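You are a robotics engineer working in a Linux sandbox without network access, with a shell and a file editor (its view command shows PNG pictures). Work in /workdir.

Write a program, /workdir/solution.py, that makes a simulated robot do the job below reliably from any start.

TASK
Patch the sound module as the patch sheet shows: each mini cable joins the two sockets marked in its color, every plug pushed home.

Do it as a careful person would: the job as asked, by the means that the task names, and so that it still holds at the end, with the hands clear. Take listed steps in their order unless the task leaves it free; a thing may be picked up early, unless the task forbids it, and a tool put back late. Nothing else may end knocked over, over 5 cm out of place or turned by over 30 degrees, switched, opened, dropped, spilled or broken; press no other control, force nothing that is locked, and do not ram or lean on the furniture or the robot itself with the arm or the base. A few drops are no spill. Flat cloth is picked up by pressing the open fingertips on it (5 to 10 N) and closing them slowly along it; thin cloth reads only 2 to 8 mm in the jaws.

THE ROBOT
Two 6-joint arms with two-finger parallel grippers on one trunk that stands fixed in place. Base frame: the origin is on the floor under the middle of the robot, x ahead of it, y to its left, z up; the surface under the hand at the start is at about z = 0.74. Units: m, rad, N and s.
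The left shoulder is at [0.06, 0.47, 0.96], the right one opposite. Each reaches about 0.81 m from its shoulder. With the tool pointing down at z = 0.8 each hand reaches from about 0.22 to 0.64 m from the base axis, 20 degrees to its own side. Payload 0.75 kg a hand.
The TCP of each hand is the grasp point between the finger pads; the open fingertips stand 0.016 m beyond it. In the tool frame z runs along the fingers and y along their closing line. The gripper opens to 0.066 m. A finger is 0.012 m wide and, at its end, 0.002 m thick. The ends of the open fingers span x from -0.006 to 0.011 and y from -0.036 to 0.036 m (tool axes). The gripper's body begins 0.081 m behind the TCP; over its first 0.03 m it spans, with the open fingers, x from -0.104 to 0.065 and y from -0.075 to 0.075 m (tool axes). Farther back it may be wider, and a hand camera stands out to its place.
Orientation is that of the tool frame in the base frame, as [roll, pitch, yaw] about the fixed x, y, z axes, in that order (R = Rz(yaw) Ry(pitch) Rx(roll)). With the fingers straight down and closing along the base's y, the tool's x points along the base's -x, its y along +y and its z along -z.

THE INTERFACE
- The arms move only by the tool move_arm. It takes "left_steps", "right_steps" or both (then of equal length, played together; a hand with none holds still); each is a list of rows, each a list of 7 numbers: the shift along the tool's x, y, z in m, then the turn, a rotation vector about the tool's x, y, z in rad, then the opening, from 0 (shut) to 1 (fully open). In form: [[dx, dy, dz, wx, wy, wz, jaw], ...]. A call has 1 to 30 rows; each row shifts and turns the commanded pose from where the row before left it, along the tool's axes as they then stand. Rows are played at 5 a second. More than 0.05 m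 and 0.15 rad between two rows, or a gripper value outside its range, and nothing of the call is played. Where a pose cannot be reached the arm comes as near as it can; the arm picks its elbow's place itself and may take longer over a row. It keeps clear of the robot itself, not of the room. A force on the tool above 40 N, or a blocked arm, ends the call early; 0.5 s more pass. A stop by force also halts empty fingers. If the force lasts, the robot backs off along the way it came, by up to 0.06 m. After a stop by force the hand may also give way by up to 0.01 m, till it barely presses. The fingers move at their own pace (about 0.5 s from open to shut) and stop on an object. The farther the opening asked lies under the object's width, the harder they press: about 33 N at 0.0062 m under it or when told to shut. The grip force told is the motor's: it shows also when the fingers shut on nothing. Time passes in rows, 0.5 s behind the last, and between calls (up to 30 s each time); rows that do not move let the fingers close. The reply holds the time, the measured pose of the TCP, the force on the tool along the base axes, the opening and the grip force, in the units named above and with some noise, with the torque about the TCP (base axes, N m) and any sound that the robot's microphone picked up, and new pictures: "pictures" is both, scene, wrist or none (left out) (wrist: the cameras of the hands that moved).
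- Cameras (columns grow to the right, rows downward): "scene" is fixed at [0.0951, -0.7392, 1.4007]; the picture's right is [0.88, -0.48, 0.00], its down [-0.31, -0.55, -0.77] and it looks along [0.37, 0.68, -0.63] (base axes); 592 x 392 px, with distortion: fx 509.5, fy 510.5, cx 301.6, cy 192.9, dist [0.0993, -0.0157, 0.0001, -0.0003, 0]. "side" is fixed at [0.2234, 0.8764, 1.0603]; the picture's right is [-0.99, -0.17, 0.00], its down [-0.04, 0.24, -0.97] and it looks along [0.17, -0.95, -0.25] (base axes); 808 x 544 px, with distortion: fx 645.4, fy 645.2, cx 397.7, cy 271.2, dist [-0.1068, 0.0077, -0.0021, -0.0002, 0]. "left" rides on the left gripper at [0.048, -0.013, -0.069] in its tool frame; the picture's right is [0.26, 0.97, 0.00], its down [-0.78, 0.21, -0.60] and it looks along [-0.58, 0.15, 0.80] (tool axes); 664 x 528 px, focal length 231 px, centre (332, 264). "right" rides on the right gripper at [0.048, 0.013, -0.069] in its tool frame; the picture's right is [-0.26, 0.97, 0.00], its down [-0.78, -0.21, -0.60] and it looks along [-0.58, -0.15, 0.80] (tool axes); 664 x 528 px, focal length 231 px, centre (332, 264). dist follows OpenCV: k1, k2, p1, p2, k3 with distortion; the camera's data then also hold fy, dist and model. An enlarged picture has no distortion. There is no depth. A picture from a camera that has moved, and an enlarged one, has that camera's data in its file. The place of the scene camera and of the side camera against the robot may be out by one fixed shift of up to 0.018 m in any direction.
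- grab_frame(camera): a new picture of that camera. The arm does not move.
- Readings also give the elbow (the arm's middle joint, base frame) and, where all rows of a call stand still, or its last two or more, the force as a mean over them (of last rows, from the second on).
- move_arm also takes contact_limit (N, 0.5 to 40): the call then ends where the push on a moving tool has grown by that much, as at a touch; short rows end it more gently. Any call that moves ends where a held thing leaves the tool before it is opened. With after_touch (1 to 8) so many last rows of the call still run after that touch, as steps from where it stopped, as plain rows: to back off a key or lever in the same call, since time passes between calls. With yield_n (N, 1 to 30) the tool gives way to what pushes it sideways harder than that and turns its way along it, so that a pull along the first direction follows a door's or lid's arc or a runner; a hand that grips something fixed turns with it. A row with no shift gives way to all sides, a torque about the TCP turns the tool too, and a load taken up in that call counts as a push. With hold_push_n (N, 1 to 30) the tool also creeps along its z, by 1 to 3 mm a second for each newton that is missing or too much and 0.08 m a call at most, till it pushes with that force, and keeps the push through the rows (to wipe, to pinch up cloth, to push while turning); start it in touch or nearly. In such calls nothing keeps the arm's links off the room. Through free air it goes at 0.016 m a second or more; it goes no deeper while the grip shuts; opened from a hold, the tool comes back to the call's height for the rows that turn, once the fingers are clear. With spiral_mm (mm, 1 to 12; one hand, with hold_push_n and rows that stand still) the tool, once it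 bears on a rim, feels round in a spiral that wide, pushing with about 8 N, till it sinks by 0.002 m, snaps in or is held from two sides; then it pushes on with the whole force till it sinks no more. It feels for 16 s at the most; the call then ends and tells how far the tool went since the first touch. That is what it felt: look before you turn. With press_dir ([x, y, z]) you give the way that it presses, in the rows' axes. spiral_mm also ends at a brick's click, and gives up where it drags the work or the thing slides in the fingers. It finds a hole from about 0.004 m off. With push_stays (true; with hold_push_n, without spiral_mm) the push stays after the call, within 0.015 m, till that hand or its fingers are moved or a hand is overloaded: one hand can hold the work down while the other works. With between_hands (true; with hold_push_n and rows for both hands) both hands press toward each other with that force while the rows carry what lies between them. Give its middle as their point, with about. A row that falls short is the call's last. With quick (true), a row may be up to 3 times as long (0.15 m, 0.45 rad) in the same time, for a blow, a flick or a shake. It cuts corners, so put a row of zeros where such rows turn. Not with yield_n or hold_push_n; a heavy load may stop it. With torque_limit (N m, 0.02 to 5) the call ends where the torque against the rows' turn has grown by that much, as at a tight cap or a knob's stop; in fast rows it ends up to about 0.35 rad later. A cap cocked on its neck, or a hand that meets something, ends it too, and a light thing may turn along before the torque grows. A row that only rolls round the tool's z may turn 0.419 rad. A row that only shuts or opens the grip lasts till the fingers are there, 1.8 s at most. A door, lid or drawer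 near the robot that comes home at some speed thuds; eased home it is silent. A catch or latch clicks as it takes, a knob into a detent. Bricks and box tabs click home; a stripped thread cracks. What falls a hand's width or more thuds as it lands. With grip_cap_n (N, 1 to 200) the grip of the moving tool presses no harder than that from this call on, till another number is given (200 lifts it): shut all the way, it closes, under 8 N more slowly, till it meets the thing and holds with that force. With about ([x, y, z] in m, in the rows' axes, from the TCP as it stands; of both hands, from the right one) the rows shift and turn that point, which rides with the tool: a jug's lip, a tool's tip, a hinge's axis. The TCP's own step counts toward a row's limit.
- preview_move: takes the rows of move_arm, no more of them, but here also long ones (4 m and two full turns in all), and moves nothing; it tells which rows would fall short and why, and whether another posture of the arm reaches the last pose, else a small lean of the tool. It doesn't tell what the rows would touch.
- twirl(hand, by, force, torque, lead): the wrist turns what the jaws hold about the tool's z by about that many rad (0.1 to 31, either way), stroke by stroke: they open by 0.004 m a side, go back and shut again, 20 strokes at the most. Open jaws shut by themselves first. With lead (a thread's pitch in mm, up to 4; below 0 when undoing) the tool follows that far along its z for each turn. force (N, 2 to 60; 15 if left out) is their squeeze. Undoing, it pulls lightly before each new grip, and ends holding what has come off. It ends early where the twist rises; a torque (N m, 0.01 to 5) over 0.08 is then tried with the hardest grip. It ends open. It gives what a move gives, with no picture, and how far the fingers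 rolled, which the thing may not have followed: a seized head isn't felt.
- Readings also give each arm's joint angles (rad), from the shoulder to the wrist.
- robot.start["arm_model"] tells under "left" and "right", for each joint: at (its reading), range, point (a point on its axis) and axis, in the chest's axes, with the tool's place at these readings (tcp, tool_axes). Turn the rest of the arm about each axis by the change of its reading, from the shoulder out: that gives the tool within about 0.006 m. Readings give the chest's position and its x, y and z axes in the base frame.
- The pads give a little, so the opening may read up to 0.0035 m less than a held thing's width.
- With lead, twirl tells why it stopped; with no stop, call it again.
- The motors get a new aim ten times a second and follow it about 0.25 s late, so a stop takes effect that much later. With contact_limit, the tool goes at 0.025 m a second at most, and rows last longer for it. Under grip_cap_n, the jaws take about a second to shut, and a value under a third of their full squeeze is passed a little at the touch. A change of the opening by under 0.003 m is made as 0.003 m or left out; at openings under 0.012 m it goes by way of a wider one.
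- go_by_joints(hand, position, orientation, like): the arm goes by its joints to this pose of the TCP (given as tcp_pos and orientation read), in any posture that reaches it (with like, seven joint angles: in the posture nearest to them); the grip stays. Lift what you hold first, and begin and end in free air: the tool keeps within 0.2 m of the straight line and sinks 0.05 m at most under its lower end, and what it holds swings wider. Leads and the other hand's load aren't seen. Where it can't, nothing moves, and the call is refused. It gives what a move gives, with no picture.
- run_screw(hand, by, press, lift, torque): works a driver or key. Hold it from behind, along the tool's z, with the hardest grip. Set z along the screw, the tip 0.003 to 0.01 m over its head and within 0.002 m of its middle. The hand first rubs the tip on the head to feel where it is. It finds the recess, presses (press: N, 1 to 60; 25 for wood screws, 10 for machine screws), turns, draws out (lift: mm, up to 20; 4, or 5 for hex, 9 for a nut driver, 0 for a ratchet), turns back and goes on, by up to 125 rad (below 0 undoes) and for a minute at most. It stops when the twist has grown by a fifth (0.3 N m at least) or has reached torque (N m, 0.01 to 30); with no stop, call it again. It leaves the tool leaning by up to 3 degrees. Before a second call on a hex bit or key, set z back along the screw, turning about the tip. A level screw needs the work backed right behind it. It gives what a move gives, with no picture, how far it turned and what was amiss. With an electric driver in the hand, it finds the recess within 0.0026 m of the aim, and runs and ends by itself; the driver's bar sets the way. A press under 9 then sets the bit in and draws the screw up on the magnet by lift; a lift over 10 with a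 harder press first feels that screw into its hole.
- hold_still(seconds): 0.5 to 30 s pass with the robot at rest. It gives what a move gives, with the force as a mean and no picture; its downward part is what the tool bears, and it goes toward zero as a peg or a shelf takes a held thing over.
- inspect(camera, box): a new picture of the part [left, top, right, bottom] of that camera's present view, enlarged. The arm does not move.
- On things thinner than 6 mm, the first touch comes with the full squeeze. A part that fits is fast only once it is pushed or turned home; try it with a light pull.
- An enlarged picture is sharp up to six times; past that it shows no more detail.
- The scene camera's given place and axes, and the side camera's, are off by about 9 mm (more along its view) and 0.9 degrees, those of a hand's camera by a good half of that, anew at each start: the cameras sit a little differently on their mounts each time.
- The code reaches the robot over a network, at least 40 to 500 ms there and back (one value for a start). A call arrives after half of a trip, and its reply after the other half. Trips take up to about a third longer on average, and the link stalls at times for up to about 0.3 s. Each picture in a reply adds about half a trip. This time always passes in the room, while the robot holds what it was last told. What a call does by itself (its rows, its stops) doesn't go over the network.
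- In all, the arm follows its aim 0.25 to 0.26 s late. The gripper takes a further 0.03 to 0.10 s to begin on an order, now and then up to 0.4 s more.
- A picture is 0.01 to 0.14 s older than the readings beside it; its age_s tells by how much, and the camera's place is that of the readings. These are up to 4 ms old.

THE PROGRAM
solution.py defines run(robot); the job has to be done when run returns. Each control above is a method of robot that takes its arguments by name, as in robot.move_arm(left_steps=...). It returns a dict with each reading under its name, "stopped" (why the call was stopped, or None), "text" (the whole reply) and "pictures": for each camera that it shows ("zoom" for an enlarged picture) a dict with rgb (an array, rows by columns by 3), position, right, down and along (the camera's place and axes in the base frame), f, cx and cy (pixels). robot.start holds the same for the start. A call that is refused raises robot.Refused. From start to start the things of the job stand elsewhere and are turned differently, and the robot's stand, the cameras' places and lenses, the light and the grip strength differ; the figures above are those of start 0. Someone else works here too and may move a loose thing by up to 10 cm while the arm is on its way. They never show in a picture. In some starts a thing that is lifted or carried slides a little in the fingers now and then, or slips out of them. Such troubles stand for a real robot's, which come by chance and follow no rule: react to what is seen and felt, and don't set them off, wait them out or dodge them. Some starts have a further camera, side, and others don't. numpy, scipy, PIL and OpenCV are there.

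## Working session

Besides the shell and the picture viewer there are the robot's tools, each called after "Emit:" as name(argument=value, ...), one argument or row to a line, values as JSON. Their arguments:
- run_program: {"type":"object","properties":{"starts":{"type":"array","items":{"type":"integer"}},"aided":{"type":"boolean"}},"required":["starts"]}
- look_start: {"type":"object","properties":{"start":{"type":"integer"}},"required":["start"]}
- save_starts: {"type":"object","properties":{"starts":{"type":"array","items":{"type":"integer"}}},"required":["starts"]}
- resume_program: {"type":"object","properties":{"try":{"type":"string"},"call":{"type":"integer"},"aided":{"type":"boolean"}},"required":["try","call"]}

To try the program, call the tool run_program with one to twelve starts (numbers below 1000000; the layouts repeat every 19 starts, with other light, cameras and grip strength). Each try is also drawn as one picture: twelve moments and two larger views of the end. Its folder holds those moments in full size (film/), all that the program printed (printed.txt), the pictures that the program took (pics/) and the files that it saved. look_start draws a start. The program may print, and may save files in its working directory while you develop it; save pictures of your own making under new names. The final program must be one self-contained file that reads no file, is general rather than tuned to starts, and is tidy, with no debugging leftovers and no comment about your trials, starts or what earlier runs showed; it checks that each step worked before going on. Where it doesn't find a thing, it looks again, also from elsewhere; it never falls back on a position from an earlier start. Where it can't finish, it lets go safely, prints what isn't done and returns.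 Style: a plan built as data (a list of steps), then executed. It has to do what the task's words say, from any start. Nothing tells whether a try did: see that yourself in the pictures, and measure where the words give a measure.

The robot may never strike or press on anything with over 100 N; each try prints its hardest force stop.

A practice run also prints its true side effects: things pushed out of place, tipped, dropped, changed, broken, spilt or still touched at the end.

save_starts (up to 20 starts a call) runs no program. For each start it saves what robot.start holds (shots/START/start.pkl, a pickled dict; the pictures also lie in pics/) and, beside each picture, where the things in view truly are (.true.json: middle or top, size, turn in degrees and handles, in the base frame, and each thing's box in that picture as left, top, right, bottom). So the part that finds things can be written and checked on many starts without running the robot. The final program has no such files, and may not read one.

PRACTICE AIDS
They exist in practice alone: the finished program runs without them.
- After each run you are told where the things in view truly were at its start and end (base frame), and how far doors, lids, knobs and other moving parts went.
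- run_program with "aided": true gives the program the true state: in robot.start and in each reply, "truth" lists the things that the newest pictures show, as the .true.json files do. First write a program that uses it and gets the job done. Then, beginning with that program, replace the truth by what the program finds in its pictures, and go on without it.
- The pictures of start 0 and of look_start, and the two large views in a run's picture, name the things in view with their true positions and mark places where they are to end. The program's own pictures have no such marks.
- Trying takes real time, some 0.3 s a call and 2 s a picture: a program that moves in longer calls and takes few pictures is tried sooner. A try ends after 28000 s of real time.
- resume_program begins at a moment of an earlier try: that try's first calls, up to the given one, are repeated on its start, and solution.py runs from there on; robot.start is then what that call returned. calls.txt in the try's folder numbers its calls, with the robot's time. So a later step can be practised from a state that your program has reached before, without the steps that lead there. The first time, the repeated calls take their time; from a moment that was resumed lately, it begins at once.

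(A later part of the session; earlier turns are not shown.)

```bash
cd /workdir; cat src/d_board.py src/e_plug.py
```

```text
# ------------------------------------------- the panel, the sheet, the fingers

TABLE_Z, PANEL_Z = 0.74, 0.785
SHEET_SLOPE, SHEET_FOOT, SHEET_TOP, SHEET_SIDE = 61 * DEG, -0.204, 0.097, 0.21
# Sockets as (row, column): row 0 is at the front, column 0 on the left.
SOCKETS = [(row, column) for row in range(3) for column in range(6) if row < 2 or column > 3]


def edge(start, end, light, count):
    """Rows of (point, tangent, direction to the light side) along a straight edge."""
    return np.c_[np.linspace(start, end, count), np.tile([*unit(np.subtract(end, start)), *light], (count, 1))]


def edge_pixels(picture, pose, edges):
    """Pixels of edge points, their normals in the picture, and pixels per metre across them."""
    points, tangents, light = edges[:, :3], edges[:, 3:6], edges[:, 6:]
    seen = picture.pixel(carry(pose, points))
    across = unit((picture.pixel(carry(pose, points + 1e-4 * tangents)) - seen)[:, ::-1] * (1, -1))
    scale = ((picture.pixel(carry(pose, points + 1e-4 * light)) - seen) * across).sum(1) * 1e4
    return seen, across * np.sign(scale)[:, None], abs(scale)


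def fit_edges(picture, pose, edges, reaches, stiffness=(1e4,) * 3 + (1e2,) * 3, anchor=None):
    """Pull a rigid model's edges onto the picture's: its pose in the camera, hits and hit rate."""
    offsets = np.linspace(-1, 1, 25)
    for reach in reaches:
        seen, across, scale = edge_pixels(picture, pose, edges)
        shown = picture.shows(seen, 4) & (carry(pose, edges[:, :3])[:, 2] > 0.02) & picture.clear(seen)
        if shown.sum() < 20:
            return pose, 0, 0
        points, seen, across = edges[shown, :3], seen[shown], across[shown]
        span = np.maximum(scale[shown] * reach, 2.5)
        line = seen[:, None] + across[:, None] * np.outer(span, offsets)[..., None]
        light, dark = (sample(picture.level, line + sign * across[:, None]) for sign in (1, -1))
        rise = (light - dark) / light.mean(1, keepdims=True)
        offset, strength = peaks(rise * (1 - 0.4 * offsets ** 2), offsets)
        found, sharp = seen + across * (offset * span)[:, None], strength > 0.08
        for narrowing in 0.7 ** np.arange(6):
            placed = carry(pose, points)
            miss = ((found - picture.pixel(placed)) * across).sum(1)
            slope = picture.slope(placed, across)
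            weight = sharp / (1 + (miss / np.maximum(0.4, 0.5 * span * narrowing)) ** 2) ** 2
            pose = stepped(pose, np.c_[slope, np.cross(placed, slope)], miss, weight, stiffness, anchor)
    hits = sharp & (abs(miss) < 0.8)
    return pose, hits.sum(), np.average(hits, weights=scale[shown].clip(1, 4000))


def stepped(pose, slopes, misses, weights, stiffness, anchor=None):
    """The pose after one least-squares step; a stiffness holds it toward the anchor."""
    drift = np.eye(4) if anchor is None else pose @ inverse(anchor)
    pull = slopes.T * weights
    step = np.linalg.solve(pull @ slopes + np.diag(stiffness),
                           pull @ misses - stiffness * np.r_[drift[:3, 3], rotation_vector(drift)])
    return frame(rotation(step[3:]), step[:3]) @ pose


class Board:
    """A light, flat face with the sockets as dark dots, column lines, headers and a border.

    Its frame has x along the columns, y to the left and z out of the face.
    """

    def __init__(self, pitch, radius, header, back, side):
        self.pitch, self.radius = np.array(pitch), radius
        self.dots = np.array([[(r - 1) * pitch[0], (2.5 - c) * pitch[1], 0] for r, c in SOCKETS])
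        turns = about(Z, np.arange(16) * np.pi / 8)
        edges = [np.c_[dot + radius * turns[..., 0], turns[..., 1], turns[..., 0]] for dot in self.dots]
        front, rear = header + 0.004, back - 0.005
        for sign in (-1, 1):
            for y in np.arange(-2, 3) * pitch[1] + sign * 0.0004:
                edges.append(edge((front, y, 0), (rear, y, 0), sign * Y, 10))
            edges.append(edge((front, sign * side, 0), (rear, sign * side, 0), -sign * Y, 20))
        for y in (np.arange(6) - 2.5) * pitch[1]:
            edges.append(edge((header, y - 0.4 * pitch[1], 0), (header, y + 0.4 * pitch[1], 0), X, 8))
        self.edges = np.vstack(edges + [edge((back, -0.95 * side, 0), (back, 0.95 * side, 0), -X, 30)])

    def dot(self, socket):
        return self.dots[SOCKETS.index(socket)]

    def fit(self, picture, pose):
        return fit_edges(picture, pose, self.edges, (0.003, 0.002, 0.001, 0.001))

    def dark_dots(self, picture, guess, spread):
        """Places in the guessed plane where the picture shows dots of the right size."""
        cell = self.radius / 6
        half = self.pitch * (1.6, 3.1) + spread
        x, y = np.meshgrid(*(np.arange(-h, h, cell / 2) for h in half), indexing="ij")
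        pixels = picture.pixel(carry(guess, np.stack([x, y, 0 * x], -1)))
        flat = np.where(picture.shows(pixels), np.log(sample(picture.level, pixels)), 0)
        flat = blur(cv2.resize(flat, None, fx=0.5, fy=0.5, interpolation=cv2.INTER_AREA), 0.8)
        cells = np.stack(np.indices(flat.shape)[::-1], -1)
        contrast = np.sort([sample(flat, cells + 8.5 * way) - sample(flat, cells + 4 * way)
                            for way in about(Z, np.arange(12) * np.pi / 6)[:, :2, 0]], 0).clip(None, 0.6)
        score = contrast[1] - 0.3 * (contrast[10] - contrast[1]) + 0.1 * contrast.mean(0).clip(0)
        tops = np.argwhere((score == cv2.dilate(score, np.ones((11, 11)))) & (score > 0.04))
        return (tops[np.argsort(-score[tuple(tops.T)])[:40]] + 0.25) * cell - half

    @staticmethod
    def pose_from_dots(picture, guess, dots, pixels):
        pose, dots, across = guess, np.repeat(dots, 2, 0), np.tile(np.eye(2), (len(dots), 1))
        for narrowing in 0.6 ** np.arange(8):
            placed = carry(pose, dots)
            metres = placed[:, 2] / picture.focus
            miss = ((np.repeat(pixels, 2, 0) - picture.pixel(placed)) * across).sum(1) * metres
            slope = picture.slope(placed, across) * metres[:, None]
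            weight = 1 / (1 + (miss / (0.03 * narrowing + 0.001)) ** 2)
            pose = stepped(pose, np.c_[slope, np.cross(placed, slope)], miss, weight, (1e-3,) * 3 + (1e-4,) * 3, guess)
        return pose

    def settle(self, picture, pose, pixels):
        """Fit the board from a rough pose: first to the nearest of the dots at these pixels, then to edges."""
        rays, eye = picture.ray(pixels) @ pose[:3, :3], inverse(pose)[:3, 3]
        gaps = length(self.dots[:, None] - eye + rays * eye[2] / rays[:, 2:])
        near = gaps.min(1, initial=1) < 0.011
        if near.sum() >= 4:
            pose = self.pose_from_dots(picture, pose, self.dots[near], pixels[gaps.argmin(1)[near]])
        return self.fit(picture, pose)

    def find(self, picture, guess, spread, marks=()):
        """The board's pose in the camera's frame, within spread of the guess, or None.

        marks are pairs of a point on the board and the colour that it has.
        """
        places = self.dark_dots(picture, guess, spread)
        pixels = picture.pixel(carry(guess, np.c_[places, np.zeros(len(places))]))
        seen, model = places @ (1, 1j), self.dots[:, :2] @ (1, 1j)
        matches = set()
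        for a, b in itertools.permutations(seen, 2):
            twist = (b - a) / (1j * self.pitch[1])
            if abs(abs(twist) - 1) > 0.25 or abs(np.angle(twist)) > 0.45:
                continue
            for dot in model[abs(model - a) < 1.3 * spread]:
                gaps = abs((a + twist * (model - dot))[:, None] - seen)
                near = gaps.min(1) < 0.005 + 0.05 * abs(model - dot)
                if near.sum() >= 3:
                    matches.add(tuple(np.where(near, gaps.argmin(1), -1)))
        steps = [step for step in (seen[:5, None] - model).ravel() if abs(step) < min(spread, 0.045)]
        starts = [guess @ shift((step.real, step.imag, 0)) for step in [0j] + steps[:5]]
        starts += [self.pose_from_dots(picture, guess, self.dots[match >= 0], pixels[match[match >= 0]])
                   for match in map(np.array, sorted(matches, key=lambda m: m.count(-1))[:4])]
        likeness = {colour: picture.likeness(colour) for _, colour in marks}

        def merit(fit):
            spots = [(picture.pixel(carry(fit[0], [point])), colour) for point, colour in marks]
            shares = [sample(likeness[colour], spot)[0] for spot, colour in spots if picture.shows(spot) & picture.clear(spot)]
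            return fit[1] * fit[2] * (0.3 + np.mean(shares + [0.5]))

        def best_of(starts):
            return max([fit for start in starts for fit in (self.fit(picture, start), self.settle(picture, start, pixels))], key=merit)

        best = best_of(starts)
        # The pattern repeats: where the guess is loose, the neighbouring readings must fit worse.
        for _ in range(4 if spread > 0.02 else 0):
            rival = best_of([best[0] @ shift([*step, 0]) for step in [(0, 1), (0, -1), (1, 0), (-1, 0)] * self.pitch])
            if merit(rival) <= merit(best):
                break
            best = rival
        self.last = best  # DEV
        return best[0] if best[1] >= (70 if spread > 0.02 else 30) and best[2] >= 0.45 else None


PANEL = Board((0.046, 0.048), 0.0061, header=-0.0761, back=0.073, side=0.1485)
SHEET = Board((0.0472, 0.0622), 0.0085, header=-0.0747, back=0.064, side=0.188)


def finger_edges(opening, sign):
    """The outline of one finger's end as the hand's camera sees it, in the tool frame."""
    edges = np.vstack([edge((0.0008, 0, 0.016), (0.0075, 0, 0.016), Z, 10),
                       edge((-0.0013, 0, 0.014), (-0.0062, 0, -0.014), -X, 12),
                       edge((0.0117, -0.0012, 0.010), (0.0155, 0.0042, -0.006), X + Y, 10)])
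    edges[:, 1] += opening / 2
    return edges * np.tile((1, sign, 1), 3)


def finger_corners(opening, sign):
    """Points whose hull is what one finger hides from the hand's camera."""
    corners = np.array([(-0.001, 0, 0.0165), (0.009, 0, 0.0165), (-0.013, 0, -0.052),
                        (0.023, 0.015, -0.038), (0, 0.04, -0.05)])
    return (corners + opening / 2 * Y) * (1, sign, 1)


def find_mount(pictures, mount, opening):
    """The camera's true pose in the tool frame, from where it sees the open fingertips before various backgrounds; or None."""
    edges = np.vstack([finger_edges(opening, sign) for sign in (-1, 1)])
    tool = inverse(mount)
    across = 2.5 * edge_pixels(pictures[0], tool, edges)[1]
    shifts = np.transpose(combinations(*[np.linspace(-0.014, 0.014, 25)] * 3))
    pixels = pictures[0].pixel(carry(tool, edges[:, :3]) + shifts[:, None])
    contrasts = np.log([sample(picture.level, pixels + across) / sample(picture.level, pixels - across) for picture in pictures])
    best = shift(shifts[np.tanh(contrasts / 0.3).sum((0, 2)).argmax()]) @ tool
    pose, _, rate = max((fit_edges(picture, best, edges, (0.0012, 0.001, 0.001), (1e4,) * 3 + (5e3,) * 3, tool)
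                         for picture in pictures), key=lambda fit: fit[2])
    return inverse(pose) if rate > 0.75 else None

# --------------------------------------------------------------------- plugs
# A plug's frame has its origin at the pin's tip and its z along the pin, away from the cable.

PIN, BARREL_END, PLUG_END = 0.014, 0.040, 0.050
PIN_RADIUS, BARREL_RADIUS = 0.00175, 0.0055
PLUG_MIDDLE = 0.027


def plug_frame(point, axis, back=0.0):
    """The frame of a plug whose axis passes through point, so far back from its tip."""
    return frame(aligning(Z, axis), point + back * axis)


def on_axis(plug, back):
    return plug[:3, 3] - np.multiply.outer(back, plug[:3, 2])


def near_rim(plug, eye):
    """The point of the barrel's front rim that is nearest to the eye."""
    middle = on_axis(plug, PIN)
    return middle + BARREL_RADIUS * np.cross(plug[:3, 2], unit(np.cross(eye - middle, plug[:3, 2])))


def plug_radius(back):
    return np.interp(back, (0, 0.0025, PIN, PIN + 1e-6, BARREL_END, BARREL_END + 1e-6, PLUG_END, PLUG_END + 1e-6),
                     (0.001, PIN_RADIUS, PIN_RADIUS, BARREL_RADIUS, BARREL_RADIUS, 0.0045, 0.0028, PIN_RADIUS))


# Points of a plug's outline: how far back they lie, their angle round the axis from its near side, which way is
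# outward (aside, ahead), and whether the plug's colour ends there.
BACKS, ROUND, ASIDE, AHEAD, COLOURED = np.transpose(
    [(back, sign * angle * DEG, sign * aside, ahead, coloured) for backs, angles, aside, ahead, coloured in (
        ([PIN + 2e-6], [25, 45, 62], 0, 1, 1),  # the front rim, against what is behind it
        ([PIN + 2e-6], [25, 45, 62], 0, 1, 0),  # its near arc, where the front face shows
        ([*np.linspace(0.0155, 0.0385, 9), 0.042, 0.045, 0.048], [90], 1, 0, 1),  # barrel and cone
        ([BARREL_END], [20, 45, 70], 0, -1, 0),  # the rear rim
        ([0.0035, 0.0065, 0.0095], [90], 1, 0, 0),  # the pin
        ([0.0012], [90], 1, 0.3, 0), ([0], [15, 45], 0, 1, 0))  # its tip
     for back in backs for angle in angles for sign in (-1, 1)])
RADII = plug_radius(BACKS)
WITHIN = np.r_[6:12, 6:len(BACKS)]  # the points within which the colour is looked for: the front face may be dark


def outline_pixels(picture, tips, axes):
    """The outline of a plug, or of each of a stack, and steps of a millimetre outward from it."""
    tips, axes = tips[..., None, :], axes[..., None, :]
    side = unit(np.cross(axes, tips))
    near, middles = np.cross(axes, side), tips - BACKS[:, None] * axes
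    far_arc = (AHEAD == 1) & ((COLOURED > 0) | (BACKS == 0)) & ((middles * axes).sum(-1) < 0)
    nearness = np.where(ASIDE, (RADII / abs((tips * near).sum(-1))).clip(0, 1), np.cos(ROUND) * np.where(far_arc, -1, 1))
    points = middles + RADII[:, None] * (np.sin(ROUND)[:, None] * side + nearness[..., None] * near)
    seen = picture.pixel(points)
    outward = unit(picture.pixel(points + 0.001 * (ASIDE[:, None] * side + AHEAD[:, None] * axes)) - seen)
    return seen, outward * 0.001 * picture.focus / length(middles)[..., None]


def contrast(picture, pixels, steps):
    """How unlike the picture is a step before and a step behind each pixel."""
    before, behind = sample(picture.smooth, pixels - steps), sample(picture.smooth, pixels + steps)
    return np.sqrt(2 * abs(before - behind).sum(-1) / (before + behind).sum(-1)).clip(0, 0.8)


def plug_merits(picture, likeness, tips, axes):
    """How well each of a stack of plugs agrees with the picture's edges and colours; about 1 for a true one."""
    seen, outward = outline_pixels(picture, tips, axes)
    pixel = 1 / np.median(length(outward))
    edges = sum(contrast(picture, seen, step * outward) for step in (max(0.12, 0.6 * pixel), max(0.4, 1.2 * pixel)))
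    gate = sample(likeness, seen - 2 * outward)[..., WITHIN] - sample(likeness, seen + 1.2 * outward)
    merits = np.where(COLOURED, 0.7 * gate + edges * (0.4 + 0.55 * gate.clip(0)), 0.65 * edges)
    return np.where(picture.shows(seen) & picture.clear(seen), merits, 0.4 + 0.45 * COLOURED).mean(-1)


def varied(plug, shifts, tilts):
    """Tips and axes of a plug whose middle is shifted and whose axis is tilted by these vectors."""
    axes = unit(plug[:3, 2] + tilts)
    return on_axis(plug, PLUG_MIDDLE) + shifts + PLUG_MIDDLE * axes, axes


def search_plug(picture, likeness, plug, ranges):
    """The plug near a guess that agrees best with the picture, found by differential evolution, and its merit.

    ranges are three vectors by which the guess may be shifted and two by which it may be tilted.
    """
    def placed(tries):
        return varied(plug, tries[..., :3] @ ranges[:3], tries[..., 3:] @ ranges[3:])

    def merits(tries):
        return plug_merits(picture, likeness, *placed(tries)) - 0.03 * length(tries) ** 2

    chance, crowd = np.random.default_rng(0), 100
    tries = chance.uniform(-1, 1, (8 * crowd, 5))
    scores = merits(tries)
    tries, scores = tries[np.argsort(-scores)[:crowd]], np.sort(scores)[::-1][:crowd]
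    for _ in range(36):
        a, b, leader = chance.integers([[crowd], [crowd], [crowd // 6]], size=(3, crowd))
        rivals = tries + chance.uniform(0.3, 0.9, (crowd, 1)) * (tries[np.argsort(-scores)[leader]] - tries + tries[a] - tries[b])
        rival_scores = merits(rivals)
        tries, scores = np.where((rival_scores > scores)[:, None], rivals, tries), np.maximum(rival_scores, scores)
    return plug_frame(*placed(tries[scores.argmax()])), scores.max()


def find_tip(picture, plug):
    """The pixel of the middle of the pin's tip, from its chamfered outline; None unless that is plain to see."""
    axis, side = plug[:3, 2], unit(np.cross(plug[:3, 2], plug[:3, 3]))
    near = np.cross(axis, side)
    backs, signs = combinations(np.array([0.0004, 0.001, 0.0016, 0.0022, 0.003]), (-1, 1))
    points = np.vstack([on_axis(plug, backs) + np.outer(signs * plug_radius(backs), side),
                        plug[:3, 3] + np.outer((-0.0005, 0, 0.0005), side) + 0.0009 * np.sign(plug[:3, 3] @ axis) * near])
    steps = 0.0003 * np.vstack([np.outer(signs, side) + 0.3 * axis, [axis] * 3])
    onward, aside = np.linspace(-0.0016, 0.0016, 17), np.linspace(-0.0008, 0.0008, 9)
    points = points + np.outer(onward, axis)[:, None, None] + np.outer(aside, side)[:, None]
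    scores = contrast(picture, picture.pixel(points), picture.pixel(points + steps) - picture.pixel(points)).clip(0, 0.6).mean(2)
    (onward,), (strength,) = peaks(scores.max(1)[None], onward)
    (aside,), _ = peaks(scores.max(0)[None], aside)
    seen = picture.pixel(plug[:3, 3] + onward * axis + aside * side)
    return seen if strength > 0.35 and abs(onward) < 0.0013 and picture.shows(seen, 3) else None


def refined(picture, plug, whole):
    """A plug that is nearly right, pulled onto the edges nearest to its outline; whole means that its tip shows."""
    def placed(step):
        return varied(plug, 0.0015 * step[:3], 0.03 * plug[:3, :2] @ step[3:])

    step, offsets = np.zeros(5), np.linspace(-1, 1, 21)
    for _ in range(2):
        seen, outward = outline_pixels(picture, *placed(step))
        scale, outward = length(outward).mean(), unit(outward)
        span, noise = max(0.6 * scale, 2), 0.25 + 0.05 * scale
        lines = seen[:, None] + outward[:, None] * span * offsets[:, None]
        offset, strength = peaks(contrast(picture, lines, outward[:, None] * max(0.05 * scale, 0.7)) * (1 - 0.3 * offsets ** 2), offsets)
        found = seen + outward * (offset * span)[:, None]
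        usable = picture.shows(seen, 3) & picture.clear(seen) & (strength > 0.15) & (BACKS > (0.002 if whole else 0.008))
        tip = find_tip(picture, plug_frame(*placed(step))) if whole and scale > 2 else None

        def misses(step):
            across = ((outline_pixels(picture, *placed(step))[0] - found) * outward).sum(1)
            return np.r_[across / noise, (0, 0) if tip is None else (picture.pixel(placed(step)[0]) - tip) / noise, step]

        for width in (4, 2.5, 1.5):
            miss = misses(step)
            slopes = np.transpose([100 * (misses(step + nudge) - miss) for nudge in np.eye(5) / 100])
            pull = slopes.T * np.r_[usable * (0.12 + 0.18 * COLOURED) / (1 + (miss[:-7] / width) ** 2) ** 2, 0.6, 0.6, np.ones(5)]
            step = step - np.linalg.solve(pull @ slopes, pull @ miss)
    refined.last = tip  # DEV
    return plug_frame(*placed(step))


def fit_plug(picture, likeness, plug, ranges, whole=True):
    """A plug's frame in the camera and its merit, searched for around a guess. Deep shade may be of any colour."""
    shade = 0.5 * np.clip((45 - picture.level) / 20, 0, 1)
    soft = blur(np.maximum(likeness, shade), 0.0005 * picture.focus / length(plug[:3, 3]))
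    plug, merit = search_plug(picture, soft, plug, ranges)
    fit_plug.rough = plug  # DEV
    return refined(picture, plug, whole), merit


def view_ranges(plug, depth, tilt):
    """Search ranges for a plug whose place in the picture is known better than its depth and its tilt."""
    sight = unit(on_axis(plug, PLUG_MIDDLE))
    side = unit(np.cross(plug[:3, 2], sight))
    return np.array([0.003 * side, 0.007 * np.cross(side, sight), depth * sight, 0.25 * side, tilt * np.cross(side, plug[:3, 2])])


@functools.cache
def plug_template(angle, cell):
    """Weights that reward a plug's colour on its body and punish it around; centred on its middle."""
    half = int(0.034 / cell) + 1
    x, y = (np.indices((6 * half + 3,) * 2) - (3 * half + 1)) * cell / 3
    back = PLUG_MIDDLE - x * np.cos(angle) - y * np.sin(angle)
    aside = abs(y * np.cos(angle) - x * np.sin(angle))
    body = (back > PIN) & (back < 0.058) & (aside < plug_radius(back))
    around = (back > 0.005) & (back < 0.058) & (aside < 0.0095) & ((back < PIN - 0.001) | (aside > plug_radius(back) + 0.001))
    weights = (body / body.sum() - around / around.sum()).astype(np.float32)
    return 9 * cv2.resize(weights, (2 * half + 1,) * 2, interpolation=cv2.INTER_AREA)


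def spot_plugs(picture, likeness, plane, spread, swing, scales):
    """Rough frames of plug-shaped patches in a plane, the likeliest first.

    They lie within spread of the plane's origin and point within swing of its x.
    """
    cell = 0.0014
    axis = np.arange(-spread - 0.035, spread + 0.035, cell)
    x, y = np.meshgrid(axis, axis, indexing="ij")
    points = carry(plane, np.stack([x, y, 0 * x], -1))
    pixels = picture.pixel(points)
    soft = blur(likeness, max(0.3, 0.4 * cell * picture.focus / length(plane[:3, 3])))
    flat = sample(soft, pixels) * picture.shows(pixels) * (np.hypot(x, y) < spread + 0.035)
    rows, columns = np.nonzero(blur(flat, 2) > 0.55)
    if not len(rows):
        return []
    window = np.s_[max(0, rows.min() - 25):rows.max() + 25, max(0, columns.min() - 25):columns.max() + 25]
    flat, points = flat[window], points[window]
    angles = np.arange(-swing, swing + 0.01, 12 * DEG)
    kinds = list(itertools.product(angles, scales))
    scores = np.array([cv2.filter2D(flat, -1, plug_template(angle, cell / scale)) for angle, scale in kinds])
    best = scores.max(0)
    tops = np.argwhere((best == cv2.dilate(best, np.ones((13, 13)))) & (best > 0.33))
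    plugs = []
    for i, j in tops[np.argsort(-best[tuple(tops.T)])[:4]]:
        angle, scale = kinds[scores[:, i, j].argmax()]
        plugs.append(plug_frame(points[i, j] / scale, plane[:3, :3] @ about(Z, angle)[:, 0], PLUG_MIDDLE))
    return plugs
```

```bash
cd /workdir; cat src/g_rig.py src/h_survey.py src/k_job.py src/l_run.py
```

```text
# ------------------------------------------------------------ moving, looking

ROW_SHIFT, ROW_TURN, CALL_ROWS = 0.047, 0.142, 28
CABLE_REACH = 0.21
DETOURS = sorted(itertools.product((0, 0.03, 0.07, 0.12, -0.04), (0, 0.04, 0.08, 0.13)), key=length)


def row_sizes(aims):
    """For each step of the arms' joint commands, its size as a share of what one row may have."""
    steps = np.array([arm.steps(aim) for arm, aim in aims.items()])
    return np.maximum(length(steps[..., :3]) / ROW_SHIFT, length(steps[..., 3:]) / ROW_TURN).max(0)


def resampled(track, way, marks):
    return np.transpose([np.interp(marks, way, joint) for joint in track.T])


class Rig:
    """Both arms: straight moves, routes around obstacles, pushes, grips and pictures."""

    def __init__(self, robot, world):
        self.robot, self.world = robot, world
        self.arms = [Arm(name, robot.start) for name in HANDS]
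        self.dropped = {}  # for each colour, where its cable was let go or lost
        self.time = 0.0
        self.chance, self.whim = np.random.default_rng(0), 0.0  # after trouble, choices vary a little

    def other(self, arm):
        return self.arms[arm is self.arms[0]]

    def holders(self):
        return [arm for arm in self.arms if arm.grip]

    def read(self, reply):
        self.time = reply["time"]
        for arm in self.arms:
            arm.read(reply)
        return reply

    def check_grips(self):
        lost = [arm for arm in self.arms if arm.grip and arm.opening < 0.004]
        for arm in lost:
            colour, arm.grip = arm.grip.colour, None
            self.dropped[colour] = arm.pose[:3, 3]
        if lost:
            raise Trouble(f"the {colour} cable slipped out of the {lost[0].name} hand")

    def command(self, aims, free=False, **options):
        """One call of move_arm through joint commands for some arms; returns its reply. Free moves touch nothing."""
        before = {arm: arm.joints for arm in aims}
        way = np.r_[0, np.cumsum(np.floor(row_sizes(aims) / 1.04) + 1)]  # a step that is too long is split
        aims = {arm: resampled(aim, way, np.arange(way[-1] + 1)) for arm, aim in aims.items()}
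        rows = {arm.name + "_steps": [[*row, arm.jaw] for row in arm.steps(aim).tolist()] for arm, aim in aims.items()}
        reply = self.read(self.robot.move_arm(**rows, **options))
        short = re.search(r"out of reach.*?row (\d+)", reply["text"])
        for arm, aim in aims.items():
            aim = aim[:int(short[1])] if short else aim
            arm.lead = np.zeros(6) if reply["stopped"] else aim[-1] - arm.joints
            if free and not reply["stopped"]:
                arm.follow(before[arm], aim)
        return {**reply, "short": bool(short)}

    def play(self, tracks, pace=0.85, eased=False, **options):
        """Play joint tracks of equal length, one for each moving arm.

        pace is the share of full speed. An eased move starts and ends softly, so that cables swing little.
        With a contact limit, tells whether a touch ended the move.
        """
        aims = {arm: arm.aims(track) for arm, track in tracks.items()}
        way = np.r_[0, np.cumsum(row_sizes(aims) + 1e-9)]
        rows = way[-1] / pace * (np.pi / 2 if eased else 1)
        calls = int(rows / CALL_ROWS) + 1
        shares = np.linspace(0, 1, int(rows / calls) + 2)
        for done in range(calls):
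            marks = way[-1] * (done + (np.sin(shares * np.pi / 2) ** 2 if eased else shares)) / calls
            reply = self.command({arm: resampled(aim, way, marks) for arm, aim in aims.items()}, free=True, **options)
            astray = max(abs(arm.lead).max() for arm in aims)
            for arm in aims:
                arm.lead = arm.lead.clip(-arm.play(arm.joints), arm.play(arm.joints))
            self.check_grips()
            if reply["stopped"] and "contact_limit" in options:
                return True
            if reply["stopped"] or reply["short"] or astray > 0.1:
                raise HeldUp(f"a move ended early ({reply['stopped'] or 'it fell short'})")
        return False

    def track(self, arm, poses):
        """Joints through poses that begin near the present one."""
        joints, margin = arm.solve(poses)
        if margin.min() < min(-0.12, arm.solve(arm.pose)[1] - 0.03) or abs(np.diff([arm.joints, *joints], axis=0)).max() > 0.6:
            raise Trouble(f"the {arm.name} hand cannot go straight there")
        return joints

    def straight(self, arm, pose, pace=0.6, **options):
        """Move the tool along a straight line."""
        return self.play({arm: self.track(arm, blend(arm.pose, pose, np.linspace(0, 1, 13)[1:]))}, pace, **options)

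    def withdraw(self, arm, distance):
        """Draw the hand back along its fingers, or more steeply upward where it lacks room."""
        rises = np.array([0, 0.5, 1, 2, 6])
        poses = shift(distance * unit(np.outer(rises, Z) - arm.pose[:3, 2])) @ arm.pose
        joints, margin = arm.solve(poses)
        other = self.other(arm)
        gaps = np.c_[self.world.gaps(arm, joints), gap_between((arm, other), (joints, other.joints))]
        costs = 0.2 * np.sqrt(rises) + crowding(gaps, 0.025).sum(1) + (1 - margin / 0.05).clip(0) ** 2
        self.straight(arm, poses[costs.argmin()], pace=0.4)

    def nudge(self, arm, turns, free=True):
        """Turn the shoulder and the wrist from where they stand by each row of turns; the other joints relax."""
        aims = arm.aims(arm.joints + turns)
        aims[1:] = np.where(SHOULDER + WRIST, aims[1:], arm.joints)
        if self.command({arm: aims}, free)["stopped"]:
            raise Trouble(f"the {arm.name} hand has met something")
        self.check_grips()

    def press(self, arm, poses, forces):
        """Go through poses, one a row, with the joints wound up to push straight down with these forces."""
        aims = arm.aims(self.track(arm, poses)) + np.outer([0, *forces], arm.give(-Z))
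        reply = self.command({arm: aims})
        if reply["short"]:
            self.set_jaw(arm, arm.jaw * FULL_OPENING)
        self.check_grips()
        return reply

    def tether(self, places):
        """The length spanned by a cable that is held at both ends, for the hands at these places."""
        ends = [place for arm, place in zip(self.arms, places) if arm.grip]
        held = [arm.grip.colour for arm in self.arms if arm.grip]
        ends += [self.world.socket(socket) + 0.02 * Z for socket, colour in self.world.entered.items() if [colour] == held]
        return length(ends[0] - ends[1]) if len(ends) == 2 else np.zeros(len(places[0]))

    def way(self, arm, goal, detour, floor):
        """The way to joint angles, bowed up and inward by a detour: joints, places, and its lack of room."""
        parts = np.linspace(0, 1, 25)
        joints = arm.joints + np.outer(parts, goal - arm.joints)
        poses = arm.links(joints)[0]
        if any(detour):
            bow = np.sin(np.pi * parts)[:, None] ** 0.7
            poses = shift(bow * (detour[0] * Z + detour[1] * level(arm.shoulder - poses[:, :3, 3]))) @ poses
            joints, margin = arm.solve(poses)
            if margin.min() < min(0, margin[0]) - 0.02 or abs(np.diff(joints, axis=0)).max() > 0.45:
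                return joints, poses[:, :3, 3], np.inf
        lack = shortfall(self.world.gaps(arm, joints), 0.035) + shortfall(poses[:, 2, 3] - floor, 0)
        if self.world.hanging and not arm.grip:
            lack += 0.3 * shortfall(self.world.gaps(arm, joints, boxes=[self.world.hanging]), 0.035)
        return joints, poses[:, :3, 3], lack

    def ways(self, goals, floor):
        """The joint tracks to goals with the least detours that leave room, and their lack of room."""
        way = functools.cache(lambda arm, detour: self.way(arm, goals.get(arm, arm.joints), detour, floor))
        choices = itertools.product(*(DETOURS if arm in goals else DETOURS[:1] for arm in self.arms))
        least, best = np.inf, None
        for detours in sorted(choices, key=lambda detours: length(detours).sum()):
            tracks, places, lacks = zip(*map(way, self.arms, detours))
            # A cable between the hands must not be drawn taut, nor get so slack that a loop of it catches on them.
            span = self.tether(places)
            lack = sum(lacks) + shortfall(CABLE_REACH - span, 0) + 0.2 * all(arm.grip for arm in self.arms) * shortfall(span, 0.19)
            if lack < least:
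                lack += shortfall(gap_between(self.arms, tracks), 0.04)
            if lack < least:
                least, best = lack, tracks
            if least < 0.003:
                break
        return {arm: track[1:] for arm, track in zip(self.arms, best) if arm in goals}, least

    def route(self, goals, floor=0.0):
        """Move arms to joint goals, clear of things and above a floor; together, or else one after the other."""
        tracks, lack = self.ways(goals, floor)
        if lack > 0.015 and len(goals) == 2:
            for first in self.arms:
                postures = [goals[arm] if arm is first else arm.joints for arm in self.arms]
                places = [arm.links(joints)[0][None, :3, 3] for arm, joints in zip(self.arms, postures)]
                early, early_lack = self.ways({first: goals[first]}, floor)
                if early_lack < 0.01 and gap_between(self.arms, postures) > 0.04 and self.tether(places) < CABLE_REACH + 0.02:
                    self.play(early, eased=bool(first.grip))
                    tracks, lack = self.ways(goals, floor)
                    break
        if lack > 0.035:
            raise Trouble("there is no clear way for the hands")
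        with self.retracing(tracks):
            self.play(tracks, eased=any(arm.grip for arm in goals))

    @contextlib.contextmanager
    def retracing(self, tracks):
        """If the arms are held up on these tracks, take them a little way back; all the way if a cable joins them."""
        try:
            yield
        except HeldUp:
            reached = np.argmin(sum(length(track - arm.joints) for arm, track in tracks.items()))
            first = 0 if len(self.holders()) == 2 else max(0, reached - 5)
            self.play({arm: track[first:reached + 1][::-1] for arm, track in tracks.items()}, pace=0.5)
            raise

    def cheapest(self, arm, poses, costs, what, room=0.03, further=lambda joints: 0):
        """The joints of the reachable pose that costs least, obstacles and further costs included."""
        joints, margin = arm.solve(poses)
        costs = costs + cramp(margin) + self.whim * self.chance.normal(size=len(margin))
        best = np.argsort(costs)[:150]
        costs = costs[best] + 2 * crowding(self.world.gaps(arm, joints[best]), room).sum(-1) + further(joints[best])
        if costs.min() == np.inf:
            raise Trouble(f"the {arm.name} hand cannot reach {what}")
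        return joints[best[costs.argmin()]]

    def wait(self, seconds):
        self.read(self.robot.hold_still(seconds=seconds))
        self.check_grips()

    def set_jaw(self, arm, opening, **options):
        """Open or shut the fingers where the hand stands, with the joints relaxed."""
        arm.jaw = opening / FULL_OPENING
        self.command({arm: np.array([arm.joints + arm.lead, arm.joints])}, **options)

    def look(self, arm, target=None, size=0.0):
        """A picture from the hand, enlarged to about size metres around a target; fingers marked as hidden."""
        if target is None:
            picture = Picture(self.robot.grab_frame(camera=arm.name)["pictures"][arm.name])
        else:
            point, lens = carry(inverse(arm.pose @ arm.mount), target), arm.lens
            half = lens.size / 2 * min(1, size * lens.focus / max(point[2], 0.05) / lens.size[1])
            middle = np.clip(lens.pixel(point), half, lens.size - half)
            box = np.r_[middle - half, middle + half].round().astype(int).tolist()
            picture = Picture(self.robot.inspect(camera=arm.name, box=box)["pictures"]["zoom"])
            for sign in [-arm.side] if arm.grip else [-1, 1]:
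                picture.hide(carry(inverse(arm.mount), finger_corners(arm.opening, sign)))
        picture.pose = arm.pose @ arm.mount
        return picture


def cramp(margin):
    """A cost for postures near the joints' limits; infinite beyond them."""
    return np.where(margin > 0, (1 - margin / 0.25).clip(0) ** 2, np.inf)


# ------------------------------------------------------------- finding things

def levelled(camera, board, slope=0.0):
    """A board's pose in the base frame, with the tilt error of the camera's pose taken out."""
    seen = camera @ board
    up = seen[:3, :3] @ (np.sin(slope), 0, np.cos(slope))
    return shift(camera[:3, 3]) @ frame(aligning(up, Z)) @ shift(-camera[:3, 3]) @ seen


# How a plug is searched for: how far it may be turned in its expected plane and tilted out of it, how much nearer
# it may be than that plane, and the least merit that convinces.
Search = collections.namedtuple("Search", "swing tilt scales merit")
LYING_ANYWHERE, LYING_NEAR = Search(np.pi, 0.12, (1, 1.2), 0.8), Search(36 * DEG, 0.04, (0.85, 1, 1.18), 0.74)
HANGING_ANYWHERE = Search(72 * DEG, 0.5, (0.5, 0.64, 0.8, 1, 1.25, 1.55), 0.76)
HANGING_NEAR = Search(36 * DEG, 0.4, (0.85, 1, 1.18), 0.84)


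def plugs_in(picture, colour, plane, spread, search):
    """Plugs of a colour in a picture, as frames in the base frame, the most convincing first."""
    likeness, plane = picture.likeness(colour), inverse(picture.pose) @ plane
    fits = [fit_plug(picture, likeness, plug, view_ranges(plug, 0.2 * length(plug[:3, 3]), search.tilt))
            for plug in spot_plugs(picture, likeness, plane, spread, search.swing, search.scales)]
    plugs_in.last = fits  # DEV
    least = max([search.merit] + [merit - 0.2 for _, merit in fits])
    return [picture.pose @ plug for plug, merit in sorted(fits, key=lambda fit: -fit[1]) if merit > least]


class Survey:
    """Finds the module, the sheet and the loose cables with the hands' cameras."""

    def __init__(self, rig):
        self.rig, self.world, self.arms = rig, rig.world, rig.arms
        self.lying = {}

    def view(self, arm, target, distance, pitch=0.0):
        """Joints that point the hand at a target from a distance, near the wished pitch."""
        turns, tilts, rolls, ways = combinations(np.arange(-90, 91, 15) * DEG, np.arange(-15, 46, 7.5) * DEG,
                                                 np.arange(-90, 91, 30) * DEG, distance * np.array([1, 1.2, 1.45]))
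        poses = frame(attitude(turns, pitch + tilts, rolls), target) @ shift(np.outer(-ways, Z) - 0.02 * X)
        wished = attitude(0, pitch)
        costs = 3 * length(poses[:, :3, 2] - wished[:, 2]) + length(poses[:, :3, 0] - wished[:, 0]) + 2 * ways / distance
        return self.rig.cheapest(arm, poses, costs, "a view", room=0.06)

    def find_module(self):
        """Find the panel from above, and see where each camera sits on its hand."""
        guess, panels, unseen = shift((0.43, 0, PANEL_Z)), [], list(self.arms)
        for pitch, x in ((8, 0.32), (-5, 0.3), (25, 0.34), (15, 0.26)):
            self.rig.route({arm: arm.solve(frame(attitude(0, pitch * DEG), (x, 0.13 * arm.side, 1.1)))[0]
                            for arm in self.arms})
            for arm in self.arms:
                picture = self.rig.look(arm)
                mount = find_mount([picture, arm.lens], arm.mount, arm.opening) if arm in unseen else None
                if mount is not None:
                    arm.mount = mount
                    unseen.remove(arm)
                camera = arm.pose @ arm.mount
                panel = PANEL.find(picture, inverse(camera) @ guess, 0.17)
                if panel is not None:
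                    panels.append(levelled(camera, panel))
            if len(panels) >= 2 and not unseen:
                break
        if unseen or not panels or np.ptp(panels, axis=0)[:3, 3].max() > 0.06:
            raise Trouble("the module was not seen clearly")
        self.world.place_panel(panels)

    def read_sheet(self):
        """Find the sheet behind the module and read which sockets each colour joins."""
        guess = frame(about(Y, -SHEET_SLOPE), self.world.panel[:3, 3] + (0.22, 0, 0.135))
        self.world.sheet = guess @ shift(0.04 * Z)
        for arm in sorted(self.arms, key=lambda arm: -arm.side * guess[1, 3]) * 2:
            other = self.rig.other(arm)
            self.rig.route({arm: self.view(arm, guess[:3, 3], 0.36, 60 * DEG), other: other.home})
            picture = self.rig.look(arm, guess[:3, 3] - 0.02 * Z, 0.46)
            sheet = SHEET.find(picture, inverse(picture.pose) @ guess, 0.13)
            if sheet is None:
                continue
            guess = levelled(picture.pose, sheet, SHEET_SLOPE)
            guess[2, 3] = TABLE_Z - SHEET_FOOT * np.sin(SHEET_SLOPE)
            self.world.sheet = guess
            discs = picture.pixel(carry(sheet, SHEET.dots[:, None] + 0.004 * about(Z, np.arange(6))[..., 0]))
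            if not (picture.shows(discs) & picture.clear(discs)).all():
                continue
            shares = {colour: sample(picture.likeness(colour), discs).mean(1) for colour in COLOURS}
            wiring = {colour: [socket for socket, part in zip(SOCKETS, share) if part > 0.6]
                      for colour, share in shares.items() if share.max() > 0.6}
            if wiring and all(len(sockets) == 2 for sockets in wiring.values()):
                self.world.wiring = wiring
                return
        raise Trouble("the patch sheet could not be read")

    def places(self):
        """Places to search: beside the module first, then all around it and on it."""
        return [carry(self.world.panel, (x, y, TABLE_Z - PANEL_Z))
                for x, y in ((-0.05, 0.3), (-0.05, -0.3), (-0.15, 0.2), (-0.15, -0.2), (-0.15, 0), (0.08, 0.27),
                             (0.08, -0.27), (-0.14, 0.42), (-0.14, -0.42), (0.03, 0.45), (0.03, -0.45), (0, 0.08), (0, -0.08))]

    def note_plugs(self, picture, colour, place, spread):
        """The loose plugs of a colour that lie around a place; remembers where they are."""
        plugs, eye = plugs_in(picture, colour, shift([*place[:2], TABLE_Z + 0.008]), spread, LYING_ANYWHERE), picture.pose[:3, 3]
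        for socket in set(self.world.wiring[colour]) & set(self.world.entered):
            standing = self.world.socket(socket) + 0.015 * Z
            plugs = [plug for plug in plugs if length(np.cross(unit(on_axis(plug, PLUG_MIDDLE) - eye), standing - eye)) > 0.025]
        if plugs:
            self.lying[colour] = np.mean([on_axis(plug, PLUG_MIDDLE) for plug in plugs[:2]], 0)
        return plugs[:2]

    def find_cables(self):
        """Look at the table on both sides of the module and note where the plugs lie."""
        places = dict(zip(self.arms, self.places()))
        self.rig.route({arm: self.view(arm, place, 0.3, 5 * DEG) for arm, place in places.items()})
        for arm, place in places.items():
            picture = self.rig.look(arm, place, 0.46)
            for colour in self.world.wiring:
                self.note_plugs(picture, colour, place, 0.24)

    def search(self, colour):
        """Look for a cable where it fell or last lay, then all around; yields pictures and the plugs in them."""
        known = [self.rig.dropped.pop(colour, None), self.lying.get(colour)]
        for place in [place for place in known if place is not None] + self.places():
            place = np.array([*place[:2], TABLE_Z])
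            arm = min(self.arms, key=lambda arm: length(place - arm.shoulder))
            other = self.rig.other(arm)
            arm.jaw, other.jaw, arm.grip, other.grip = 1.0, 1.0, None, None
            self.rig.route({arm: self.view(arm, place, 0.22 if self.world.over_module(place, 0.03) else 0.15), other: other.home})
            picture = self.rig.look(arm, place, 0.26)
            plugs = self.note_plugs(picture, colour, place, 0.16)
            if plugs:
                yield picture, plugs


# -------------------------------------------------------------------- the job

Step = collections.namedtuple("Step", "subject action arguments", defaults=[()])
PATIENCE, TIME_LIMIT = 12, 1400


class Job:
    """Builds the plan from the present state of things, and anew after every trouble."""

    def __init__(self, robot):
        self.world = World()
        self.rig = Rig(robot, self.world)
        self.arms = self.rig.arms
        self.survey = Survey(self.rig)
        self.handling = Handling(self.rig, self.survey)
        self.patching = Patching(self.rig, self.handling)
        self.troubles = collections.Counter()

    def cable_steps(self, colour):
        """The steps that are left for one cable."""
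        handling, patching = self.handling, self.patching
        ends = patching.open_ends(colour)
        loose = [end for end in ends if end.socket not in self.world.entered]
        held = any(arm.grip.colour == colour for arm in self.rig.holders())
        steps = [Step(colour, patching.plug_in, [colour])] * (len(ends) - len(loose))
        if len(loose) == 2:
            if not held:
                steps += [Step(colour, handling.pick_up, [colour])]
            if not (held and all(map(patching.ready, loose))):
                steps += [Step(colour, patching.take_ends, [colour])]
        elif loose and not (held and patching.ready(*loose)):
            steps += [Step(colour, handling.put_down)] * held + [Step(colour, patching.pick_last, [colour])]
        return steps + [Step(colour, patching.plug_in, [colour])] * len(loose)

    def plan(self):
        """The steps that are left; what has given too much trouble is left out."""
        if not self.patching.order:
            steps = [Step("survey", action) for action in
                     (self.survey.find_module, self.survey.read_sheet, self.survey.find_cables, self.patching.choose_order)]
        else:
            steps = [step for colour in self.patching.order for step in self.cable_steps(colour)]
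        return [step for step in steps if self.troubles[step.subject] < PATIENCE and self.rig.time < TIME_LIMIT]

    def recover(self, subject, trouble):
        """Get the hands clear of whatever went wrong, and see what they still hold; now and then, begin the cable anew."""
        if isinstance(trouble, HeldUp) and [arm.grip.socket for arm in self.rig.holders()] == [None, None]:
            # The cable between the hands has caught on one of them.
            self.handling.let_go(min(self.arms, key=lambda arm: arm.pose[2, 3]))
        for arm in self.arms:
            low = arm.pose[2, 3] < PANEL_Z + 0.07
            if arm.grip and not arm.grip.socket:
                if low:
                    self.rig.straight(arm, shift(0.04 * Z) @ arm.pose, pace=0.35)
                self.rig.set_jaw(arm, 0, grip_cap_n=200)
                self.handling.see_grip(arm)
            elif not arm.grip and (low or arm.jaw == 0 or self.rig.other(arm).grip):
                self.rig.set_jaw(arm, max(NARROW, arm.opening), grip_cap_n=200)
                self.rig.withdraw(arm, 0.06)
        count = self.troubles[subject]
        if count >= PATIENCE or (count % 4 == 0 and subject not in self.world.entered.values()):
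            self.handling.put_down()

    def perform(self, steps):
        """Carry steps out till one goes wrong."""
        for step in steps:
            self.rig.whim = 0.3 * min(self.troubles[step.subject], 4)
            try:
                step.action(*step.arguments)
            except (Trouble, self.rig.robot.Refused) as trouble:
                print(f"{step.subject}: {trouble}")
                self.troubles[step.subject] += 1
                for _ in range(3):
                    with contextlib.suppress(Trouble, self.rig.robot.Refused):
                        return self.recover(step.subject, trouble)
                return

    def finish(self):
        """Let go of everything, park the hands and tell what is not done."""
        self.perform([Step("parking", self.handling.put_down)])
        for arm in self.arms:
            arm.grip, arm.jaw = None, 1.0
        self.perform([Step("parking", self.rig.route, ({arm: arm.home for arm in self.arms},))])
        if not self.world.wiring:
            print("Not done: the module and its patch sheet could not be made out.")
        for colour, sockets in self.world.wiring.items():
            if not all(socket in self.world.seated for socket in sockets):
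                print(f"Not done: the {colour} cable is not patched.")


def run(robot):
    job = Job(robot)
    while plan := job.plan():
        job.perform(plan)
    job.finish()
```

```bash
cd /workdir; cat dev/hook.py dev/d1.py exp/lg.sh exp/dv.py exp/t10.py exp/t72.py; cat exp/mall.sh
```

```text
import pickle, traceback, time, sys, os
np.set_printoptions(precision=4, suppress=True, linewidth=190)
import builtins
def print(*a, **k):
    with open('out.txt', 'a') as f: builtins.print(*a, file=f, **k)
def snapshot(job):
    return dict(world=dict(vars(job.world)), lying=dict(job.survey.lying), order=job.patching.order, panel_seen={a.name: v for a, v in job.patching.panel_seen.items()}, dropped=dict(job.rig.dropped),
                arms=[{k: (dict(vars(v)) if k == 'grip' and v else v) for k, v in vars(a).items() if k != 'lens'} for a in job.arms])
LIMIT = 950
class Spy:
    def __init__(s, robot, n=0, start=None):
        s.r, s.n, s.job, s.start, s.Refused, s.t, s.cpu = robot, n, None, start or robot.start, robot.Refused, 0, 0
        pickle.dump(s.start, open('start.pkl', 'wb'))
    def __getattr__(s, name):
        def f(**kw):
            s.n += 1
            if s.t > LIMIT: raise TimeoutError('dev limit')
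            r = getattr(s.r, name)(**kw)
            if 'time' in r: s.t = r['time']
            if s.job:
                pickle.dump(dict(n=s.n, t=s.t, name=name, kw=kw, text=r['text'], truth=r.get('truth'), **snapshot(s.job)), open('log.pkl', 'ab'))
            if 'heard' in r['text']: print('   HEARD', s.n, r['text'][r['text'].index('heard'):][:60].split('\n')[0])
            if 'out of reach' in r['text']: print('   SHORT', s.n, r['text'][r['text'].index('out of reach'):][45:150].split('\n')[0])
            if r.get('stopped'): print('   STOPPED', s.n, r['stopped'][:200])
            return r
        return f
def traced(obj, spy, names):
    for name in names:
        def wrap(f, name=name):
            def g(*a, **k):
                print(f'[{spy.n} t={spy.t:.0f} cpu={time.process_time():.0f} w={time.strftime("%H:%M:%S")}] {name}', *[(x.arm.name, x.socket, round(float(x.hold.angle) / DEG)) if isinstance(x, End) else getattr(x, 'name', x) for x in a[:1] if isinstance(x, (str, End, Arm))])
                if name == 'pick' and spy.job.world.seated: spy.grab_frame(camera='scene')
                return f(*a, **k)
            return g
        if hasattr(obj, name): setattr(obj, name, wrap(getattr(obj, name)))
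STEPS = ['take_standing', 'pick', 'swivel', 'lift', 'take_hanging', 'hover', 'spread', 'enter', 'push_home', 'recover', 'finish', 'put_down', 'check']
def spied(spy):
    job = spy.job = Job(spy)
    for o in (job, job.handling, job.patching): traced(o, spy, STEPS)
    return job
def fresh(robot): return spied(Spy(robot))
def resumed(robot, run, n):
    d = '/workdir/runs/' + run + '/'
    job = spied(Spy(robot, n, pickle.load(open(d + 'start.pkl', 'rb'))))
    f = open(d + 'log.pkl', 'rb'); out = open('log.pkl', 'ab')
    while True:
        try: e = pickle.load(f)
        except EOFError: break
        if e['n'] > n: break
        pickle.dump(e, out)
    out.close()
    vars(job.world).update(e['world']); job.survey.lying = e['lying']; job.patching.order = e['order']; job.patching.panel_seen = {a: e['panel_seen'][a.name] for a in job.arms if a.name in (e['panel_seen'] or {})}
    for a, v in zip(job.arms, e['arms']):
        vars(a).update(v)
        if a.grip: g = Grip(None, None); vars(g).update(a.grip); a.grip = g
        if 'left_tcp_pos' in robot.start: a.read(robot.start)
    return job
def tb(): print(''.join(traceback.format_exception(sys.exc_info()[1], limit=-4))[-1200:])
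def run(robot):
    job = fresh(robot)
    try:
        while (plan := job.plan()) and job.troubles.total() < 14:
            job.perform(plan)
        job.finish()
    except Exception: tb()
#!/bin/bash
cut -c1-${W:-130} /workdir/runs/$1/out.txt | sed -E 's/ cpu=[0-9]+ w=[0-9:]+//; s/ +/ /g' | grep -v -E "^ (${X:-zzz}|option|aim|feel)" 
import sys; sys.path.insert(0,'/workdir/exp')
from core import *; import json,glob,pickle,time
np.set_printoptions(precision=4, suppress=True, linewidth=170)
def data(f):
    d=json.load(open(f[:-4]+'.json')); d['rgb']=cv2.imread(f)[:,:,::-1].copy(); return d
def load(f): return Picture(data(f))
def pics(run): return [f for f in sorted(glob.glob(f'/workdir/runs/{run}/pics/*.png')) if '/000_' not in f]
def dots(im,U,col=(0,255,0),r=1):
    for u in np.reshape(U,(-1,2)):
        if abs(u).max()<3000: cv2.circle(im,tuple(np.round(u*8).astype(int)),int(8*r),col,-1,cv2.LINE_AA,3)
def mont(ims,n,w,name='a'):
    ims=[cv2.resize(a,(w,int(w*a.shape[0]/a.shape[1])),interpolation=cv2.INTER_AREA if w<a.shape[1] else cv2.INTER_CUBIC) for a in ims]
    h=max(a.shape[0] for a in ims); ims=[np.pad(a,((0,h-a.shape[0]),(0,0),(0,0))) for a in ims]
    while len(ims)%n: ims.append(ims[0]*0)
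    cv2.imwrite(f'/workdir/v/{name}.png',np.vstack([np.hstack(ims[i:i+n]) for i in range(0,len(ims),n)]))
def text(im,t,y=18,s=0.7): cv2.putText(im,str(t),(4,y),0,s,(0,0,0),4); cv2.putText(im,str(t),(4,y),0,s,(0,255,255),1)
def log(run):
    out=[]; f=open(f'/workdir/runs/{run}/log.pkl','rb')
    while True:
        try: out.append(pickle.load(f))
        except EOFError: return {e['n']:e for e in out}
def drawplug(im,p,plug,col=(0,255,0),r=1.5):
    dots(im,p.pixel(plug_outline(plug)[0]),col,r); dots(im,p.pixel(plug[:3,3]),(255,255,0),2)
class O: pass
def shots(run):
    """(n, entry, file) for each picture call of a run"""
    L=log(run); own=[e for n,e in sorted(L.items()) if e['name'] in('inspect','grab_frame')]; F=pics(run)
    return [(e['n'],e,f) for e,f in zip(own[::-1],F[::-1])][::-1]
def seen(e,f):
    a=O(); vars(a).update([a for a in e['arms'] if a['name']==e['kw']['camera']][0]); p=load(f); p.pose=a.pose@a.mount
    if a.grip: g=O(); vars(g).update(a.grip); a.grip=g
    for sign in [-a.side] if a.grip else [-1,1]: p.hide(carry(inverse(a.mount),finger_corners(a.opening,sign)))
    return a,p
def ang(g): return np.degrees(np.arctan2(g[:2,2],g[2,2])).round(1)
def shots(run):
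    L=log(run); own=[e for n,e in sorted(L.items()) if e['name'] in('inspect','grab_frame')]; F=[f for f in pics(run)]
    return [(e['n'],e,f) for e,f in zip(own[::-1],F[::-1])][::-1]
from dv import *
ims=[]
for arg in sys.argv[2:]:
    run,ns=arg.split(':'); S=shots(run)
    for k in ns.split(','):
        n,e,f=next(x for x in S if x[0]>=int(k))
        im=cv2.imread(f); text(im,f"{run[-2:]} {n} {e['kw']['camera']}",24,.9); ims.append(im)
k=int(sys.argv[1]); mont(ims,k,1860//k)
from dv import *
ims=[]
for arg in sys.argv[2:]:
    run,ns=arg.split(':'); S=shots(run); L=log(run)
    for k in ns.split(','):
        n,e,f=next(x for x in S if x[0]>=int(k))
        a,p=seen(e,f); after=[x for x in L[n+1]['arms'] if x['name']==a.name][0]['grip']['plug']
        im=cv2.imread(f); c=inverse(a.mount)@after
        dots(im,outline_pixels(p,c[:3,3],c[:3,2])[0],(0,0,255),2)
        for s in(-1,1): dots(im,p.pixel(carry(inverse(a.mount),finger_corners(a.opening,s))),(255,255,0),3)
        print(run,n,a.mount[:3,3],a.opening,p.focus)
        text(im,f"{run[-2:]} {n}",24,.9); ims.append(im)
k=int(sys.argv[1]); mont(ims,k,1860//k)
#!/bin/bash
cd /workdir/exp
python3 mock.py 0 1 2 3 4 5 6 7 8 9 "$@" > /tmp/m1.txt 2>&1 & python3 mock.py 10 11 12 13 14 15 16 17 18 "$@" > /tmp/m2.txt 2>&1; wait
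cat /tmp/m1.txt /tmp/m2.txt | cut -c1-${W:-400} | sed -E "s/np.float64//g; s/'//g" | head -${N:-70}
```

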